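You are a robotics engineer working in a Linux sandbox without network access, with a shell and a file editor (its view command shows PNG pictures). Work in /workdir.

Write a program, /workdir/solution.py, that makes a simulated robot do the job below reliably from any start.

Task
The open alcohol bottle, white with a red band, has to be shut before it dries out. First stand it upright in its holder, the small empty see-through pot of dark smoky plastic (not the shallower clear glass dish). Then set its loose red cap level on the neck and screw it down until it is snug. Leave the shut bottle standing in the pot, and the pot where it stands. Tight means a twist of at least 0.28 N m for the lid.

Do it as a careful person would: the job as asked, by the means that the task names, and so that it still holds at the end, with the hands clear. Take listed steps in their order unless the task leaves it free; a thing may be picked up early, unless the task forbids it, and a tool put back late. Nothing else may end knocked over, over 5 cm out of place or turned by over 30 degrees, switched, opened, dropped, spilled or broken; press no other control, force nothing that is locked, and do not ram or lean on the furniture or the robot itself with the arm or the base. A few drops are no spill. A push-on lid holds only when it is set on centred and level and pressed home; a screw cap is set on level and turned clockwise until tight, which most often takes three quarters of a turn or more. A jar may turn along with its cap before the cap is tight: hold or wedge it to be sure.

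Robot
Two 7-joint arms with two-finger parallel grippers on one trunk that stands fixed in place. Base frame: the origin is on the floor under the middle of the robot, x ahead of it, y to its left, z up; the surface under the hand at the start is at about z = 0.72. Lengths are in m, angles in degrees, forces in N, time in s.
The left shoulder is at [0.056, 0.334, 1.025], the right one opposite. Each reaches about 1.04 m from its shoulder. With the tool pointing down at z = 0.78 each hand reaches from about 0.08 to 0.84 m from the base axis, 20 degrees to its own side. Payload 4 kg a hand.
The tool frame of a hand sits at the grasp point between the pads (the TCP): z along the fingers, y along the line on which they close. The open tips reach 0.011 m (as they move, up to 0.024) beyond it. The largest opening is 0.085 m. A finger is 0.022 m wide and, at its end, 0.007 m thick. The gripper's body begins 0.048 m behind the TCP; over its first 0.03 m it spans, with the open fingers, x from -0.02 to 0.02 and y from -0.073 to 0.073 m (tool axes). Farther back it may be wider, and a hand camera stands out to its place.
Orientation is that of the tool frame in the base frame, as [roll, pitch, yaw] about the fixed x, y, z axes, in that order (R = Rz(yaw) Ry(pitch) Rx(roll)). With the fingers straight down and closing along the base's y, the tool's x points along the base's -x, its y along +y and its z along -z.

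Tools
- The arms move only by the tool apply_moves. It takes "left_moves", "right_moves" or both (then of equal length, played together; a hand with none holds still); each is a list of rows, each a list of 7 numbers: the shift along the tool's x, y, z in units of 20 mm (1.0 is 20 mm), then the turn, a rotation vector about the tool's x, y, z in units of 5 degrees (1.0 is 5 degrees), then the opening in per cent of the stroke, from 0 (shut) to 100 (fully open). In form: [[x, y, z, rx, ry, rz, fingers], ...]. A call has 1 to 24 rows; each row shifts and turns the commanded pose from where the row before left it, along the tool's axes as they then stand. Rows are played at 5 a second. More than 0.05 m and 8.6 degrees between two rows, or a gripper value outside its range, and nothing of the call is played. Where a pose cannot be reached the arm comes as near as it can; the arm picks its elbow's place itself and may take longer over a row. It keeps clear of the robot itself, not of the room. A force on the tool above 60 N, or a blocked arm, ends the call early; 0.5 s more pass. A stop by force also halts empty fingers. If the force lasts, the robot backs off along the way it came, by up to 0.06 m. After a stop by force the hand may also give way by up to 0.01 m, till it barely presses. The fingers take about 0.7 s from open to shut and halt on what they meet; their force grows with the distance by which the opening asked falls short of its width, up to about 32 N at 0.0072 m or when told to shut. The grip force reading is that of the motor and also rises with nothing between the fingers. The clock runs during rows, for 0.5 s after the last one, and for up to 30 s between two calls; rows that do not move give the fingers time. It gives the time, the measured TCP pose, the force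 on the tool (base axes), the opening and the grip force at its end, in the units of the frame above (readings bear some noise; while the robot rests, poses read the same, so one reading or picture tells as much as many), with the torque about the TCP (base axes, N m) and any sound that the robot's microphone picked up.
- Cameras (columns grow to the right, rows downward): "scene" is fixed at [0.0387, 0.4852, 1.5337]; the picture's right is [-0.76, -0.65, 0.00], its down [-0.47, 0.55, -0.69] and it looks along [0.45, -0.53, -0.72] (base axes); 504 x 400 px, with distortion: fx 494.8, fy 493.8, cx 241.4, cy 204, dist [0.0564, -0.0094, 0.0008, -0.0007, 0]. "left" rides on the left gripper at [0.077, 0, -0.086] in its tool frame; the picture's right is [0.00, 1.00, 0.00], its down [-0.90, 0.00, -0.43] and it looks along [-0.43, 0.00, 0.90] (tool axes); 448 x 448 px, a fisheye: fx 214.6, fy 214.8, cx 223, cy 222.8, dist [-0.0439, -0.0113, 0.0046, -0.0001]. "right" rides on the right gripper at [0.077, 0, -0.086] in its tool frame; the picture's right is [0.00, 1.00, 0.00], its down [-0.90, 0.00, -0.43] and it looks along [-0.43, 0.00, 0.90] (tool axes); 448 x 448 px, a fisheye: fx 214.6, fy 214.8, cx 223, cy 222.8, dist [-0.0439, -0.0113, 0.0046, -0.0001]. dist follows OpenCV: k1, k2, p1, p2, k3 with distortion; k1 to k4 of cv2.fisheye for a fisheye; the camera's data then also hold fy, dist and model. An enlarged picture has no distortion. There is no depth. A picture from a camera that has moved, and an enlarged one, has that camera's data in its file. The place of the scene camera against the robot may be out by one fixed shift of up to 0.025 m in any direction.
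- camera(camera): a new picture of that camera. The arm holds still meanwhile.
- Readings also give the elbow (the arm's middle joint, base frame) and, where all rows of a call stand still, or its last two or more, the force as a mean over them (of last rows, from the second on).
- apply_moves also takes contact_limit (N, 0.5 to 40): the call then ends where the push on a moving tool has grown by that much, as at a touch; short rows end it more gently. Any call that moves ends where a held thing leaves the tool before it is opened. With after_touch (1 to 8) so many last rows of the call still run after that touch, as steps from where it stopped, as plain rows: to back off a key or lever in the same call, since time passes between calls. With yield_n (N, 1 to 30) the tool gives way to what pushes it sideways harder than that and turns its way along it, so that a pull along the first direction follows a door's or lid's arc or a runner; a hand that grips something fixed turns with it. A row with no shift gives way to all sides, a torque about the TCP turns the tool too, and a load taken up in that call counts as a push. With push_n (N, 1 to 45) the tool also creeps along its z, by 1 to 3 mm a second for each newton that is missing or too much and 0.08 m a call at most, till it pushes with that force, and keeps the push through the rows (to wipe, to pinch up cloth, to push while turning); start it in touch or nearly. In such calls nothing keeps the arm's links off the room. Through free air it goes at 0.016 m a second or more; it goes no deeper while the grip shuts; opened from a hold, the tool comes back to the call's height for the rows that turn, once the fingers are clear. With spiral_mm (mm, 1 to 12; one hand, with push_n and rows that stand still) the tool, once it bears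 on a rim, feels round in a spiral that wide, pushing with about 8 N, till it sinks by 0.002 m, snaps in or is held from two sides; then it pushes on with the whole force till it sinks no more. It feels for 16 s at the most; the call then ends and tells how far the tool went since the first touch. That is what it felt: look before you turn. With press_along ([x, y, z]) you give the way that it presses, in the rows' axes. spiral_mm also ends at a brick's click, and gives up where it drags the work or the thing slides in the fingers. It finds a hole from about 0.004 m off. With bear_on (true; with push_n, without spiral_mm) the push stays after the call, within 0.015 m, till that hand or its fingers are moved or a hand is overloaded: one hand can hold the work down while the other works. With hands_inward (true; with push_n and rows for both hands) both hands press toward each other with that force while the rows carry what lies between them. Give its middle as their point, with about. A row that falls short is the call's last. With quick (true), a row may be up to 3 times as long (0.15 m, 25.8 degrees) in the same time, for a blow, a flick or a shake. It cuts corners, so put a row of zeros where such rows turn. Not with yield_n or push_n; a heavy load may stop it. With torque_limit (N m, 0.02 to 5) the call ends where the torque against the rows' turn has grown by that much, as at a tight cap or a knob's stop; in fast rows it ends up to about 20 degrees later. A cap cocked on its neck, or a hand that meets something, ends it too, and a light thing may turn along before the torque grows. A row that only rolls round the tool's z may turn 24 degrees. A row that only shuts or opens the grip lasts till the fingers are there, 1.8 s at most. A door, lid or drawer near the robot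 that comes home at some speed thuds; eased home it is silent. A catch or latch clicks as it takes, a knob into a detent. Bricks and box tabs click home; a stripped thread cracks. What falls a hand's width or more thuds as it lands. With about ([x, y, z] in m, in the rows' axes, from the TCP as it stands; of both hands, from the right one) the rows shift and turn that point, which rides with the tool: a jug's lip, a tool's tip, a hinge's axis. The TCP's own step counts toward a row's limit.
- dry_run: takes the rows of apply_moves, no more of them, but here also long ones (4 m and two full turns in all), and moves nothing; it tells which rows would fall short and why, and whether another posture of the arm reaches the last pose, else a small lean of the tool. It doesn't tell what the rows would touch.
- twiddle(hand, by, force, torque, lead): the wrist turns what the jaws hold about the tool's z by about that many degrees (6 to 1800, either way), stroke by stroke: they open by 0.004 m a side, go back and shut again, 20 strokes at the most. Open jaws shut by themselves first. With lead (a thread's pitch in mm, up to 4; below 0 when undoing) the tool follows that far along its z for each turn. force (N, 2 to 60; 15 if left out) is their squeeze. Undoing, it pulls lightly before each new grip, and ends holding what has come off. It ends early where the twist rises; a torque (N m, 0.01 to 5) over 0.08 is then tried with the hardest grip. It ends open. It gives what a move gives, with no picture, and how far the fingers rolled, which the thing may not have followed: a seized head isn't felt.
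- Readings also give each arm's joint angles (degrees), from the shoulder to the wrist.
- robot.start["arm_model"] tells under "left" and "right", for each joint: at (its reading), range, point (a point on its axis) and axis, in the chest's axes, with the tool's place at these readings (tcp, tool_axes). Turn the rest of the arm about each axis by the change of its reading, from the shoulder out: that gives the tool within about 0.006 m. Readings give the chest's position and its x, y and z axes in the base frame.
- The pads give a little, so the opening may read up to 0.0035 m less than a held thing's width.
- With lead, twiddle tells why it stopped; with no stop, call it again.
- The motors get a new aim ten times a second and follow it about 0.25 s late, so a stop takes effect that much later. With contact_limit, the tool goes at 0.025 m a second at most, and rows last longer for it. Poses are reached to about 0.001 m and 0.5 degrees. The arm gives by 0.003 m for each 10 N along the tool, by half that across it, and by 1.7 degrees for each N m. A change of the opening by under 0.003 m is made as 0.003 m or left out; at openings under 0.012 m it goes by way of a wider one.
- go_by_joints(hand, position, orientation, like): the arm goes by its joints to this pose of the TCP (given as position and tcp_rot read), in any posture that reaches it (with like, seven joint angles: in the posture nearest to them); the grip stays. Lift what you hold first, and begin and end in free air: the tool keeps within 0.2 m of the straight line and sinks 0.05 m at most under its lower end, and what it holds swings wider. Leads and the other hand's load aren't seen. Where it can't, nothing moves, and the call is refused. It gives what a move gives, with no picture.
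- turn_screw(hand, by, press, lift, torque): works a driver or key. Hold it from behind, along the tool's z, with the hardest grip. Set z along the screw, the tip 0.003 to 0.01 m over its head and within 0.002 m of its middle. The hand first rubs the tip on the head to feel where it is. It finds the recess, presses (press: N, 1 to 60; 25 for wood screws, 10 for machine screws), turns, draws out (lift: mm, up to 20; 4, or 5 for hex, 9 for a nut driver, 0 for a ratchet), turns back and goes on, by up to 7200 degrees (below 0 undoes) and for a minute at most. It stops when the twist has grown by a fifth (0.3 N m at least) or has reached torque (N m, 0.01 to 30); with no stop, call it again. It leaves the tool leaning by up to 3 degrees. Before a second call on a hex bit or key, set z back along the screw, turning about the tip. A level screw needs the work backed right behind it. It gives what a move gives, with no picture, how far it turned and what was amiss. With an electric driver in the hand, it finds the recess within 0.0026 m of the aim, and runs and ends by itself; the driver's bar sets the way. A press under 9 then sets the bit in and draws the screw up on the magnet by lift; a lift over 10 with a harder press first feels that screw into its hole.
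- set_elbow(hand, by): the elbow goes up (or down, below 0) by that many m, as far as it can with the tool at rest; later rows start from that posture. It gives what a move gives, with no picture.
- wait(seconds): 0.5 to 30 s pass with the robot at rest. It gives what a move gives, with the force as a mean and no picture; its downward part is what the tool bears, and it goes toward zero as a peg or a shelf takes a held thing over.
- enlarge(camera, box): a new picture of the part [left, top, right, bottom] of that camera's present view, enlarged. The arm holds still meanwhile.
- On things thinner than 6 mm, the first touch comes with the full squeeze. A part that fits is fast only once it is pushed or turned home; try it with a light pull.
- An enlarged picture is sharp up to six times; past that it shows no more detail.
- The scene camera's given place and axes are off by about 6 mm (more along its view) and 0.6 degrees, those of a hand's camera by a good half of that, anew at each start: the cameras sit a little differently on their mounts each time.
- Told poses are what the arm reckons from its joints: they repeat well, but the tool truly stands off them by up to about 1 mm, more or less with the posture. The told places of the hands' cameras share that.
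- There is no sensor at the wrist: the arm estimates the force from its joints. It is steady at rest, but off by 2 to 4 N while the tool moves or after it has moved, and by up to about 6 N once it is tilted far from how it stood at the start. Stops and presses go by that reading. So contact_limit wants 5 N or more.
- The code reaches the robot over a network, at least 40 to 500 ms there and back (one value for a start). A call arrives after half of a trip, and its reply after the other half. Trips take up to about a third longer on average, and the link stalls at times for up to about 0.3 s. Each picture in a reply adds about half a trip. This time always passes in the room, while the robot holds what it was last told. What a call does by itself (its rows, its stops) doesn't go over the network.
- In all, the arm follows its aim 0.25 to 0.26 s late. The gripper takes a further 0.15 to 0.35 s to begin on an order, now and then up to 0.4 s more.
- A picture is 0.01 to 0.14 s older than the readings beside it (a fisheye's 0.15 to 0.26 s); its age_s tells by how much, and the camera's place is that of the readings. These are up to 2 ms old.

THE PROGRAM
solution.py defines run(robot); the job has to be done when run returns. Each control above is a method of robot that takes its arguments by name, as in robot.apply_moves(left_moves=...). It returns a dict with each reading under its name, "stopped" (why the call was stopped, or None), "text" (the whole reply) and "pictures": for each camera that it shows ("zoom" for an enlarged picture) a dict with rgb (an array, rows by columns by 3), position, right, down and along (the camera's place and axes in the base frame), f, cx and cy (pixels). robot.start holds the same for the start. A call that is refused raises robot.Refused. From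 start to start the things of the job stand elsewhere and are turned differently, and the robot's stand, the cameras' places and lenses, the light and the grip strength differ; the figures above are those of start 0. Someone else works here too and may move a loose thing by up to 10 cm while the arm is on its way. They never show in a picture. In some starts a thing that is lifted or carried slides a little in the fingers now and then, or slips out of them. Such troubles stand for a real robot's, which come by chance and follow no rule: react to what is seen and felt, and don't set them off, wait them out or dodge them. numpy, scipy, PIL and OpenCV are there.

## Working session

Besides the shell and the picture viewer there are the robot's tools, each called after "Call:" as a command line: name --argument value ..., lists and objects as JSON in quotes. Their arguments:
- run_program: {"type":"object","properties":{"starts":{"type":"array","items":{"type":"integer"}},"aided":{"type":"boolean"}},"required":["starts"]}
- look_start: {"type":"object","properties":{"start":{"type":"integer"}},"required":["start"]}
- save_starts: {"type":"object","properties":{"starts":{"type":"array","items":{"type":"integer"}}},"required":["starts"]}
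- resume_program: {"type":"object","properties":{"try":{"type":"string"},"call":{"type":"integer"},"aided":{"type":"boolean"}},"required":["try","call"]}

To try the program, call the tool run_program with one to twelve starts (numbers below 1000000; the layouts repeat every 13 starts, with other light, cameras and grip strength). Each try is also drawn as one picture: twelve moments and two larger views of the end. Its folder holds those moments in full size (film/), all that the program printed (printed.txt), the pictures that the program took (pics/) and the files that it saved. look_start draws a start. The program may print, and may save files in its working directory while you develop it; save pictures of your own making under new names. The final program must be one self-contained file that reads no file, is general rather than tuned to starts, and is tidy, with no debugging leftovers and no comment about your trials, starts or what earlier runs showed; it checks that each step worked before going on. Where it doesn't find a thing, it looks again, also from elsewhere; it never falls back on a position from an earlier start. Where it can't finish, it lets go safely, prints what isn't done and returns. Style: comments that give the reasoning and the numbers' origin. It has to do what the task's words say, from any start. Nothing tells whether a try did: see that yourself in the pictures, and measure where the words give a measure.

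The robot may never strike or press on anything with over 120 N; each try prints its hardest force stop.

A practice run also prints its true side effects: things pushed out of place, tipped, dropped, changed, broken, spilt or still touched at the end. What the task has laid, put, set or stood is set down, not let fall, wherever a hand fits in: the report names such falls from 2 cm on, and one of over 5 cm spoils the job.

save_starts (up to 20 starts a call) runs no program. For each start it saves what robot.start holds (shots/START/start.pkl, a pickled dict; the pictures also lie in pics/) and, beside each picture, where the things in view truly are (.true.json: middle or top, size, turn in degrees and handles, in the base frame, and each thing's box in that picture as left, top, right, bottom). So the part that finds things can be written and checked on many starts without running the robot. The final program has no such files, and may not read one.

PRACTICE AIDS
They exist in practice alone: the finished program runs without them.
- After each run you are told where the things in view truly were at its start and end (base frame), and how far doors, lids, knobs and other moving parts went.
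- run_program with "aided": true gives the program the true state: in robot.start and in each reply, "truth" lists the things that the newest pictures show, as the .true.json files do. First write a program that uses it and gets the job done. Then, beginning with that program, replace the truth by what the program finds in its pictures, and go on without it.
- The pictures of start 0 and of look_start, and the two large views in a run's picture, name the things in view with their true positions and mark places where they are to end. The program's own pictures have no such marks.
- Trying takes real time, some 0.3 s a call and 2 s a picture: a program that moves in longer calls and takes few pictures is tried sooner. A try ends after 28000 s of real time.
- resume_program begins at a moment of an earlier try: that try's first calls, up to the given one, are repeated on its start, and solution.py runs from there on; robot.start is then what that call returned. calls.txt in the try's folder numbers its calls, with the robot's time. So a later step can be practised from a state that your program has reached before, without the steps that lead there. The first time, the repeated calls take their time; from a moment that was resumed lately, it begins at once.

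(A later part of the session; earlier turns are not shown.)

```bash
cd /workdir; ls; ls dev runs; cat dev/build.sh; cat dev/part1.py
```

```text
dev
pics
runs
shots
solution.py
start0
view
dev:
a1.py
base0.py
build.sh
data.py
e1.py
e2.py
e3.py
e4.py
kin.py
kshow.py
main.py
mont.py
p1.py
p2.py
p3.py
p4.py
p5.py
p6.py
p7.py
part1.py
part2.py
part3.py
see.py
slide.py
summ.py
t.py
wrap.py

runs:
002_start0
003_start0
004_start3
005_start3
006_start3
007_start3
008_start3
009_start0
009_start2
010_start1
010_start10
010_start11
010_start12
010_start4
010_start5
010_start6
010_start7
010_start8
010_start9
011_start1
012_start1
013_start1
014_start3
014_start5
cd /workdir; cat dev/part1.py dev/part2.py dev/part3.py > dev/main.py
if [ "$1" = final ]; then cp dev/main.py solution.py; else cat dev/main.py dev/wrap.py > solution.py; fi
python3 -c "import ast;ast.parse(open('solution.py').read())"
"""Stand the open alcohol bottle in its smoky pot, set its red cap on and screw it tight.

One hand, the worker, takes things from above and turns the cap. The other, the holder, grips the
bottle from the side meanwhile, so that it neither tips nor turns along. All is found with the hand
cameras: a colour template gives a rough place, and a fit of the thing's edges in an enlarged picture
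confirms it and gives the exact one. Lengths are in m and angles in degrees. A thing's place is that
of its foot, the middle of its underside.
"""
from collections import namedtuple

import cv2
import numpy as np
from scipy.spatial.transform import Rotation

UP = np.array([0.0, 0.0, 1.0])
BENCH = 0.72  # height of the bench top, from the task

# Sizes of the things, measured in close-up pictures; heights count from the thing's foot.
BODY_R, BODY_H = 0.026, 0.106  # the bottle's cylinder, below its cone
BAND = (0.0865, 0.0976)  # lower and upper edge of its coloured band
COLLAR_R, COLLAR_Z, COLLAR_HALF = 0.0149, 0.1313, 0.0009  # the coloured ring under the thread
NECK_R, MOUTH_Z = 0.012, 0.148
CAP_R, CAP_H = 0.015, 0.016
POT_R, POT_BORE_R, POT_H, POT_FLOOR = 0.0318, 0.0288, 0.05, 0.004
SIZES = {'bottle': (BODY_R, MOUTH_Z), 'water bottle': (BODY_R, MOUTH_Z + 0.008),
         'cap': (CAP_R, CAP_H), 'pot': (POT_R, POT_H)}

# The part of the bench that is searched, in cells of 4 mm: from its near edge to the hands' reach.
GRID = np.stack(np.meshgrid(np.arange(0.26, 0.76, 0.004), np.arange(-0.46, 0.62, 0.004), [BENCH],
                            indexing='ij'), -1)[:, :, 0]

Pose = namedtuple('Pose', 'foot axis')


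class Trouble(Exception):
    """A step did not work; the message says what was seen or felt."""


def at(p, z):
    return np.array([p[0], p[1], z], float)


def apart(a, b):
    """Horizontal distance."""
    return np.hypot(a[..., 0] - b[..., 0], a[..., 1] - b[..., 1])


def unit(v):
    return v / np.maximum(np.linalg.norm(v, axis=-1, keepdims=True), 1e-12)


def heading(degrees):
    a = np.radians(degrees)
    return np.stack([np.cos(a), np.sin(a), 0 * a], -1)


def lean(axis):
    return np.degrees(np.arccos(np.clip(axis[2], -1, 1)))


# ---------------------------------------------------------------------------------------- seeing

def project(pic, points):
    """Pixels of base-frame points in a fisheye picture or in an enlarged (undistorted) one."""
    rel = points - pic['position']
    x, y, z = rel @ pic['right'], rel @ pic['down'], rel @ pic['along']
    if pic.get('model') == 'fisheye':
        r = np.maximum(np.hypot(x, y), 1e-9)
        angle = np.arctan2(r, z)
        k = angle * np.polyval([*pic['dist'][::-1], 1], angle ** 2) / r
    else:
        k = 1 / np.maximum(z, 1e-6)
    uv = np.stack([pic['f'] * x * k + pic['cx'], pic.get('fy', pic['f']) * y * k + pic['cy']], -1)
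    return np.where((z > 0)[..., None], np.clip(uv, -1e3, 1e4), -1e3)


def sample(pic, image, points, outside=0.0):
    """Values of an image at a two-dimensional array of base-frame points."""
    return cv2.remap(image.astype(np.float32, copy=False), project(pic, points).astype(np.float32), None,
                     cv2.INTER_LINEAR, borderValue=(outside,) * 3)


def ramp(value, zero, one):
    return np.clip((value - zero) / (one - zero), 0, 1).astype(np.float32)


def colour_maps(pic):
    """How red, blue, white and smoky each pixel is, from 0 to 1.

    Light and colour cast vary, so white and smoky are judged against the bench in the same picture.
    The pot is about as dark as the bench, but its ratio of red to green is 4 to 15 per cent higher.
    The constants added to pixel values keep the grain of dark pixels out of the ratios.
    """
    rgb = pic['rgb'].astype(np.float32)
    bench = sample(pic, rgb, GRID[10:80]).reshape(-1, 3)
    bench = bench[bench.min(1) > 20] + 8
    if not len(bench):
        bench = np.full((1, 3), 90.0)
    r, g, b = np.moveaxis(rgb, 2, 0)
    light = rgb.min(2) / np.median(bench)
    soft = cv2.GaussianBlur(rgb, (0, 0), 1.5) + 8
    warm, cool = (np.log(soft[..., c] / soft[..., 1] / np.median(bench[:, c] / bench[:, 1])) for c in (0, 2))
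    return {'red': ramp((r - np.maximum(g, b)) / (r + 20), 0.1, 0.35),
            'blue': ramp((b - r) / (b + 20), 0.25, 0.5),
            'white': ramp(light, 0.7, 1.3) * ramp(np.ptp(rgb, axis=2) / (rgb.max(2) + 20), 0.35, 0.2),
            'smoky': ramp(warm, 0.01, 0.04) * ramp(warm, 0.25, 0.18) * ramp(np.abs(cool), 0.1, 0.06)
            * ramp(light, 1.6, 1.2)}


def arc(radius, heights, degrees):
    """Points round a thing's axis as (towards the camera, across, up)."""
    return [radius * heading(a) + z * UP for z in heights for a in degrees]


def template(name):
    """Groups of points on and round a thing: (colour, whether it must or must not be there, points)."""
    front, behind = (-50, -25, 0, 25, 50), (90, 135, 180, 225, 270)
    if name.endswith('bottle'):
        return [('red' if name == 'bottle' else 'blue', True, arc(BODY_R, (0.09, 0.094), front)),
                ('white', True, arc(BODY_R, (0.06, 0.074), front)),
                ('white', True, arc(0.02, (0.116,), front))]
    colour = 'red' if name == 'cap' else 'smoky'
    r, h = SIZES[name]
    return [(colour, True, arc(0.75 * r, (h,), behind) + arc(0.75 * r, (0,), front)
             + arc(0.4 * r, (h / 2,), range(0, 360, 45))),
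            (colour, False, arc(1.4 * r, (h,), behind) + arc(1.4 * r, (0,), (-90, -45, 0, 45, 90)))]


def candidates(pic, name, near=None):
    """Up to three places on the bench where the thing may stand, the likeliest first."""
    maps = colour_maps(pic)
    toward = unit((pic['position'] - GRID) * [1, 1, 0])
    across = np.cross(UP, toward)
    score = 1.0
    for colour, wanted, points in template(name):
        share = np.mean([sample(pic, maps[colour], GRID + u * toward + v * across + z * UP)
                         for u, v, z in points], 0)
        score = score * (share if wanted else (1 - share) ** 2)
    rank = cv2.GaussianBlur(score, (0, 0), 1) * (score > 0.3)
    if near is not None:
        rank = rank * (1 + (apart(GRID, near) < 0.02))
    places = []
    while len(places) < 3 and rank.max() > 0:
        places.append(GRID[np.unravel_index(rank.argmax(), rank.shape)])
        rank = rank * (apart(GRID, places[-1]) > 0.04)
    return places


def outline(name, eye):
    """Edges of the cap or a bottle as seen from eye, in the thing's own frame.

    Returns points, their normals (square to the line of sight, leading out of the colour) and
    which of them are edges of the white body against the darker bench rather than of the colour.
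    """
    radial = heading(np.arange(0, 360, 5.0))

    def ring(radius, z, way, rounding=0.0):
        """The upper (way 1) or lower (-1) contour of a rounded rim or, unrounded, a painted edge."""
        p = (radius - rounding) * radial + z * UP
        ray = unit(p - eye)
        n = unit(np.cross(np.cross(UP, radial), ray))
        n *= np.sign(n[:, 2:]) * way
        shows = (n * radial).sum(1) > 0 if rounding else (radial * ray).sum(1) < -0.25
        return (p + rounding * n)[shows], n[shows]

    def flanks(radius, low, high):
        spread = np.degrees(np.arccos(min(radius / np.hypot(*eye[:2]), 1)))
        n = np.repeat(heading(np.degrees(np.arctan2(eye[1], eye[0])) + np.array([spread, -spread])), 12, 0)
        return radius * n + np.tile(np.linspace(low, high, 12), 2)[:, None] * UP, n

    white = []
    if name == 'cap':
        coloured = [ring(CAP_R, CAP_H - 0.0012, 1, 0.0012), ring(CAP_R, 0.0012, -1, 0.0012),
                    flanks(CAP_R, 0.002, CAP_H - 0.002)]
    else:
        coloured = [ring(BODY_R, BAND[0], -1), ring(BODY_R, BAND[1], 1), ring(NECK_R, COLLAR_Z + COLLAR_HALF, 1),
                    ring(COLLAR_R, COLLAR_Z, -1, COLLAR_HALF), ring(COLLAR_R, COLLAR_Z, 1, COLLAR_HALF)]
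        white = [ring(BODY_R, 0.003, -1, 0.003), flanks(BODY_R, 0.006, 0.08)]
    points, normals = (np.vstack(parts) for parts in zip(*coloured, *white))
    is_white = np.arange(len(points)) >= sum(len(p) for p, _ in coloured)
    seen = np.ones(len(points), bool)
    if name != 'cap':  # follow each line of sight and drop the points that the bottle itself hides
        path = points[:, None] + unit(eye - points)[:, None] * np.arange(0.002, 0.06, 0.002)[:, None]
        solid = np.interp(path[..., 2], (0.003, BODY_H, 0.128, MOUTH_Z), (BODY_R, BODY_R, NECK_R, NECK_R), 0, 0)
        seen = (np.hypot(path[..., 0], path[..., 1]) > solid - 0.0005).all(1)
    return points[seen], normals[seen], is_white[seen]


def steepest_fall(lines):
    """For rows of 49 values: where each falls most steeply (-1 to 1 over its middle 33), and how far."""
    k = np.arange(-8, 9)
    kernel = -k * np.exp(-k * k / 24)
    fall = np.lib.stride_tricks.sliding_window_view(np.nan_to_num(lines), 17, 1) @ kernel / kernel[:8].sum()
    i = fall[:, 1:-1].argmax(1) + 1
    before, peak, after = (fall[np.arange(len(i)), i + j] for j in (-1, 0, 1))
    between = np.clip((after - before) / np.maximum(2 * (2 * peak - before - after), 1e-6), -0.5, 0.5)
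    return (i + between) / 16 - 1, peak * (peak >= np.maximum(before, after))


def fit_edges(pic, name, guess, height_sd, lean_sd, reach=0.008):
    """The pose of the cap or a bottle near guess, or None if its edges are not there.

    Each model edge looks along its normal for the real one, in a window that narrows from reach to
    1 mm, and the pose follows by least squares that give stray edges little weight. height_sd and
    lean_sd say how far the height and the axis may differ from the guess.
    """
    r, g, b = np.moveaxis(pic['rgb'].astype(np.float32), 2, 0)
    colour = b - (r + g) / 2 if name == 'water bottle' else r - (g + b) / 2
    pivot = UP * (CAP_H / 2 if name == 'cap' else COLLAR_Z)
    upright = Rotation.from_rotvec(unit(np.cross(UP, guess.axis)) * lean(guess.axis), degrees=True)
    centre = guess.foot + upright.apply(pivot)
    prior = np.diag(np.array([0.02, 0.02, height_sd, np.radians(lean_sd), np.radians(lean_sd)]) ** -2.0)
    state = np.zeros(5)  # the shift of the pivot, and the turn about x and y
    for window in np.geomspace(reach, 0.001, 7).tolist() + [0.001]:
        R = (Rotation.from_rotvec([*state[3:], 0]) * upright).as_matrix()
        p, n, is_white = outline(name, R.T @ (pic['position'] - centre - state[:3]) + pivot)
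        p, n = (p - pivot) @ R.T, n @ R.T
        probes = (centre + state[:3] + p)[:, None] + n[:, None] * np.linspace(-1.5, 1.5, 49)[:, None] * window
        lines = np.where(is_white[:, None], sample(pic, g, probes, np.nan), sample(pic, colour, probes, np.nan))
        offset, fall = steepest_fall(lines)
        in_view = np.isfinite(lines).all(1)
        found = in_view & (fall > 10)  # grey levels; well above the pictures' grain
        J, step = np.hstack([n, np.cross(p, n)[:, :2]]), np.zeros(5)
        for spread in (1, 0.5, 0.25, 0.15):
            w = found / (1 + ((offset - J @ step / window) / spread) ** 2) ** 2 / (0.5 * window) ** 2
            step = np.linalg.solve(J.T @ (w[:, None] * J) + prior, J.T @ (w * offset * window) - prior @ state)
        state += step
    agrees = found & ~is_white & (np.abs(offset * window - J @ step) < 0.0004)
    if agrees.sum() < 0.4 * max((in_view & ~is_white).sum(), 40):  # fingers may hide half of the edges
        return None
    axis = (Rotation.from_rotvec([*state[3:], 0]) * upright).apply(UP)
    return Pose(centre + state[:3] - pivot[2] * axis, axis)


def fit_pot(pic, foot):
    """The pot's pose near foot, or None if its rim is not there.

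    The rim shows as two circles, lighter or darker than what lies behind, so only the direction of
    the edges is counted; the straight grain of the bench then cancels out round a circle. The size
    of the best circles gives the distance. The glass dish is a sixth wider and cannot pass.
    """
    cell = 0.00025
    axis = np.arange(-216, 217) * cell
    plane = np.stack(np.meshgrid(axis, axis, [POT_H], indexing='ij'), -1)[:, :, 0]
    grey = cv2.GaussianBlur(np.log(sample(pic, pic['rgb'].mean(2), foot + plane, np.nan) + 10), (0, 0), 1)
    slope = np.nan_to_num(cv2.Sobel(grey, -1, 0, 1) + 1j * cv2.Sobel(grey, -1, 1, 0)) / 8
    direction = slope ** 2 / (np.abs(slope) ** 2 + 0.006 ** 2)  # slopes under 0.6 per cent a cell are grain
    margin = 76
    spokes = (plane[..., 0] + 1j * plane[..., 1])[margin:-margin, margin:-margin]
    results = []
    for scale in np.linspace(0.96, 1.04, 17):
        rings = sum(np.exp(-0.5 * ((np.abs(spokes) - scale * r) / 0.0003) ** 2) for r in (POT_R, POT_BORE_R))
        kernel = rings / rings.sum() * np.exp(2j * np.angle(spokes))
        score = sum(cv2.matchTemplate(part(direction).astype(np.float32), part(kernel).astype(np.float32),
                                      cv2.TM_CCORR) for part in (np.real, np.imag))
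        i, j = np.unravel_index(score.argmax(), score.shape)
        rim = pic['position'] + (foot + plane[i + 216 - margin, j + 216 - margin] - pic['position']) / scale
        results.append((score[i, j], rim))
    score, rim = max(results, key=lambda result: result[0])
    return Pose(rim - POT_H * UP, UP) if score > 0.3 else None  # a rim scores about 0.7, bare bench 0.1


def behind_smoke(pic, foot):
    """Whether the bottle stands in the pot, whose wall cuts the brightness of its lower part.

    Against the part above the rim, that part reads 0.5 or less in the pot and 0.7 or more outside.
    """
    toward = unit((pic['position'] - foot) * [1, 1, 0])
    frame = np.array([toward, np.cross(UP, toward), UP])
    low, high = (np.median(sample(pic, pic['rgb'].mean(2), foot + np.array([arc(BODY_R, z, range(-30, 31, 15))]) @ frame))
                 for z in ((0.01, 0.018, 0.026), (0.066, 0.072, 0.078)))
    return low < 0.62 * high
```

```bash
cd /workdir; cat dev/part2.py
```

```text
# ------------------------------------------------------------------------------------------ arms

# From the arm model: shoulder to elbow, elbow to wrist, wrist to TCP.
UPPER_ARM, FOREARM, WRIST_TO_TCP = 0.4208, 0.3143, 0.3093
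TRAVEL_Z = 0.99  # a move by joints may sink 0.05, which leaves the finger tips above the bottles
LOOK_Z = 0.92  # the open finger tips are then 0.03 above a shut bottle
FINGER_TIP = 0.023  # beyond the TCP when shut on the cap
SIDE_TILT = -87  # nearly level, camera on top; the wrist stays clear of low things behind the hand
SIDE_GRIP_Z = BENCH + 0.078  # between the pot's rim and the cone; the camera is then level with the mouth
ROOMY = 0.03  # more margin than this makes a pose no better
ROLLS = range(45, 316, 15)  # well inside the last joint's range, which ends at rolls of 5 and 355


def attitude(azimuth, tilt):
    """The tool frame with the fingers down, leaning by tilt towards azimuth; the camera is on the other side."""
    return Rotation.from_euler('ZY', [azimuth, -tilt], degrees=True).as_matrix() @ np.diag([-1.0, 1.0, -1.0])


def hand_balls(opening):
    """Balls (x, y, z, radius) in the tool frame that enclose fingers, body, wrist and camera."""
    w = opening / 2
    finger = ((w + 0.003, 0.01, 0.012), (w + 0.005, -0.012, 0.014), (0.6 * w + 0.028, -0.04, 0.021),
              (0.6 * w + 0.022, -0.07, 0.023))
    return np.array([(0, side * y, z, r) for side in (-1, 1) for y, z, r in finger]
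                    + [(0, 0, -0.072, 0.024), (0, 0, -0.11, 0.04), (0, 0, -0.145, 0.043)]
                    + [(0, 0, -z, 0.048) for z in (0.18, 0.22, 0.26, 0.31)]
                    + [(0.08, 0, -0.098, 0.026), (0.05, 0, -0.125, 0.02), (0.06, 0.025, -0.18, 0.032),
                       (0.06, -0.025, -0.18, 0.032)])


def clearance(p, R, opening, posts):
    """The least distance between the hand and upright posts, given as (top's middle, radius)."""
    balls = hand_balls(opening)
    c = p + balls[:, :3] @ R.T
    return min([(np.hypot(np.maximum(apart(c, top) - r, 0), np.maximum(c[:, 2] - top[2], 0)) - balls[:, 3]).min()
                for top, r in posts], default=1.0)


class Hand:
    """One arm with its gripper and camera.

    The azimuth is kept unwrapped, as the bearing from the shoulder plus a roll between 0 and 360.
    With the elbow up, the last joint then reads about 180 minus the roll, so a move that passes
    from one azimuth to another never meets that joint's end.
    """

    def __init__(self, robot, name):
        self.robot, self.name, self.reply = robot, name, robot.start
        self.side = 1 if name == 'left' else -1
        self.shoulder = np.array([0.06, 0.335 * self.side, 1.025])
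        self.azimuth, self.tilt = self.measured_attitude(self.azimuth_for(self.p, 180))
        self.grip = float(np.clip(self.read('opening') / 0.085 * 100, 0, 100))
        self.width = None  # the opening on what the fingers hold
        self.source = None  # where that was taken: TCP, azimuth, tilt
        self.mount = None  # how far the camera sits from its told place, in tool axes
        self.parked = False

    def call(self, control, **arguments):
        self.reply = getattr(self.robot, control)(**arguments)
        return self.reply['stopped']

    def read(self, reading):
        return self.reply[f'{self.name}_{reading}']

    @property
    def p(self):
        return np.array(self.read('position'), float)

    @property
    def R(self):
        return Rotation.from_euler('xyz', self.read('tcp_rot'), degrees=True).as_matrix()

    def measured_attitude(self, near):
        R = self.R
        azimuth = near + (np.degrees(np.arctan2(-R[0, 1], R[1, 1])) - near + 180) % 360 - 180
        return azimuth, np.degrees(np.arctan2(R[:, 2] @ heading(azimuth), -R[2, 2]))

    def bearing(self, p):
        return np.degrees(np.arctan2(p[1] - self.shoulder[1], p[0] - self.shoulder[0]))

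    def azimuth_for(self, p, roll):
        return self.bearing(p) + self.side * roll

    def roll_for(self, p, azimuth):
        return self.side * (azimuth - self.bearing(p)) % 360

    def ease(self, p, R):
        """The margin, as a length, by which the arm reaches a pose with its elbow up.

        The elbow's range keeps the wrist 0.29 to 0.71 from the shoulder, and the wrist bends by 117
        degrees at most. Close under the shoulder the first joint would have to swing fast.
        """
        to_wrist = p - WRIST_TO_TCP * R[:, 2] - self.shoulder
        d, along = np.linalg.norm(to_wrist), unit(to_wrist)
        a = np.clip((UPPER_ARM ** 2 - FOREARM ** 2 + d * d) / (2 * d), 0, UPPER_ARM)
        to_elbow = a * along + np.sqrt(UPPER_ARM ** 2 - a * a) * unit(UP - along[2] * along)
        bend = np.degrees(np.arccos(np.clip(unit(to_wrist - to_elbow) @ R[:, 2], -1, 1)))
        return min(d - 0.29, 0.71 - d, 0.003 * (114 - bend), np.hypot(*to_wrist[:2]) - 0.16)

    def play(self, rows, **options):
        """Play rows (without their opening); True if a touch that was asked for ended them."""
        stopped = None
        for i in range(0, len(rows), 24):
            moves = [[*map(float, row), self.grip] for row in rows[i:i + 24]]
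            stopped = self.call('apply_moves', **{f'{self.name}_moves': moves}, **options)
            if stopped:
                self.azimuth, self.tilt = self.measured_attitude(self.azimuth_for(self.p, 180))
                break
        if self.width and abs(self.read('opening') - self.width) > 0.004:
            raise Trouble(f'what the {self.name} hand held has slipped out of its grip')
        if stopped and not options:
            raise Trouble(stopped)
        return bool(stopped)

    def move(self, p=None, azimuth=None, tilt=None, speed=0.15, **options):
        """Go in a straight line. Rows start from the measured pose, so no error is carried on."""
        start, R = self.p, self.R
        p = start if p is None else p
        old = np.array([self.azimuth, self.tilt])
        new = np.array([self.azimuth if azimuth is None else azimuth, self.tilt if tilt is None else tilt])
        count = int(max(np.linalg.norm(p - start) / (speed / 5), np.linalg.norm(new - old) / 7)) + 1
        rows = []
        for k in range(1, count + 1):
            onward = attitude(*(old + (new - old) * k / count))
            rows.append([*(R.T @ (p - start) / count / 0.02),
                         *(Rotation.from_matrix(R.T @ onward).as_rotvec(degrees=True) / 5)])
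            R = onward
        self.parked, (self.azimuth, self.tilt) = False, new
        if self.play(rows, **options):
            return True
        if np.linalg.norm(self.p - p) > 0.01 or np.degrees(Rotation.from_matrix(self.R.T @ R).magnitude()) > 3:
            self.azimuth, self.tilt = self.measured_attitude(self.azimuth_for(self.p, 180))
            raise Trouble(f'the {self.name} arm fell short of a pose')
        return False

    def lower(self, target, beyond=0.0, speed=0.025):
        """Feel the way down to target and a little beyond; False if something bars it higher up.

        The force reading wanders by up to 4 N in motion, so an early stop counts only if it repeats.
        """
        height = np.inf
        while self.p[2] < height - 0.001:
            height = self.p[2]
            if not self.move(target - beyond * UP, speed=speed, contact_limit=6) or self.p[2] < target[2] + 0.003:
                return True
        return False

    def rise(self, z):
        if self.p[2] < z - 0.003:
            self.move(at(self.p, z), speed=0.1)

    def travel(self, p, azimuth, tilt=0.0):
        """Take the empty hand to p by its joints, above everything, into the posture with the elbow up."""
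        self.rise(TRAVEL_Z)
        R, above = attitude(azimuth, tilt), at(p, max(p[2], TRAVEL_Z))
        swing = -self.side * self.bearing(above - WRIST_TO_TCP * R[:, 2])
        like = ([swing, 50, 0, 125, 0, -85, 0] if tilt == SIDE_TILT
                else [swing, 25, 0, 90, 0, 70, 180 - self.roll_for(p, azimuth)])
        self.parked = False
        stopped = self.call('go_by_joints', hand=self.name, position=above.tolist(), like=[float(q) for q in like],
                            orientation=Rotation.from_matrix(R).as_euler('xyz', degrees=True).tolist())
        self.azimuth, self.tilt = self.measured_attitude(azimuth)
        if stopped or np.linalg.norm(self.p - above) > 0.01:
            raise Trouble(stopped or f'the {self.name} arm fell short of a pose')
        self.move(p, azimuth, tilt, speed=0.1)

    def park(self):
        """Wait out of the other arm's way, high over this arm's own end of the bench."""
        if not self.parked:
            p = np.array([0.36, 0.58 * self.side, 1.05])
            self.travel(p, self.azimuth_for(p, 90))
            self.parked = True

    def open(self, percent=100.0):
        self.grip, self.width, self.source = percent, None, None
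        self.play([[0] * 6])

    def shut_on(self, name):
        self.grip = 0.0
        self.play([[0] * 6])
        # The pads give, so the opening reads up to 0.0035 under the thing's width.
        if not -0.005 < self.read('opening') - 2 * SIZES[name][0] < 0.002:
            raise Trouble(f'the {self.name} fingers shut to {self.read("opening"):.3f} m, not on the {name}')
        self.width = self.read('opening')

    def corrected(self, pic):
        pic = {**pic, **{key: np.array(pic[key], float) for key in ('position', 'right', 'down', 'along')}}
        if self.mount is not None:
            pic['position'] += self.R @ self.mount
        return pic

    def look(self):
        return self.corrected(self.robot.camera(camera=self.name)['pictures'][self.name])

    def enlarge(self, pic, foot, radius, low, high):
        """An enlarged picture of an upright cylinder in the present view pic; at most six times, as is sharp."""
        uv = project(pic, foot + np.array(arc(radius + 0.012, (low, high), range(0, 360, 30))))
        side = min(pic['rgb'].shape[:2]) - 1
        uv = np.clip(uv, 0, side)
        half = int(np.clip(np.ptp(uv, axis=0).max() / 2, side / 12 + 1, side / 3))
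        u, v = (int(c) for c in np.clip((uv.min(0) + uv.max(0)) / 2, half, side - half))
        reply = self.robot.enlarge(camera=self.name, box=[u - half, v - half, u + half, v + half])
        return self.corrected(reply['pictures']['zoom'])

    def measure(self, pic, name, foot, height_sd=0.005, lean_sd=3.0):
        """The pose of the thing thought to be at foot, from an enlargement of the view pic; or None."""
        radius, height = SIZES[name]
        zoom = self.enlarge(pic, foot, radius, 0, height)
        return fit_pot(zoom, foot) if name == 'pot' else fit_edges(zoom, name, Pose(foot, UP), height_sd, lean_sd)

    def find(self, pic, name, near=None):
        """The foot of the thing where the view pic shows it standing on the bench (or in the pot); or None."""
        for place in candidates(pic, name, near):
            pose = self.measure(pic, name, place)
            # The fit takes the height from the thing's size, so look-alikes at other heights fail here.
            if pose and abs(pose.foot[2] - BENCH) < 0.015 and lean(pose.axis) < 4:
                return pose.foot
        return None

    def held(self, name, foot):
        """The pose of the thing in the fingers, whose foot should be near foot unless it has slid."""
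        pic = self.look()
        for slide in (0.0, 0.012):
            pose = self.measure(pic, name, foot - slide * UP, height_sd=0.01, lean_sd=5.0)
            if pose:
                return pose
        raise Trouble(f'the {name} is not seen in the fingers')
```

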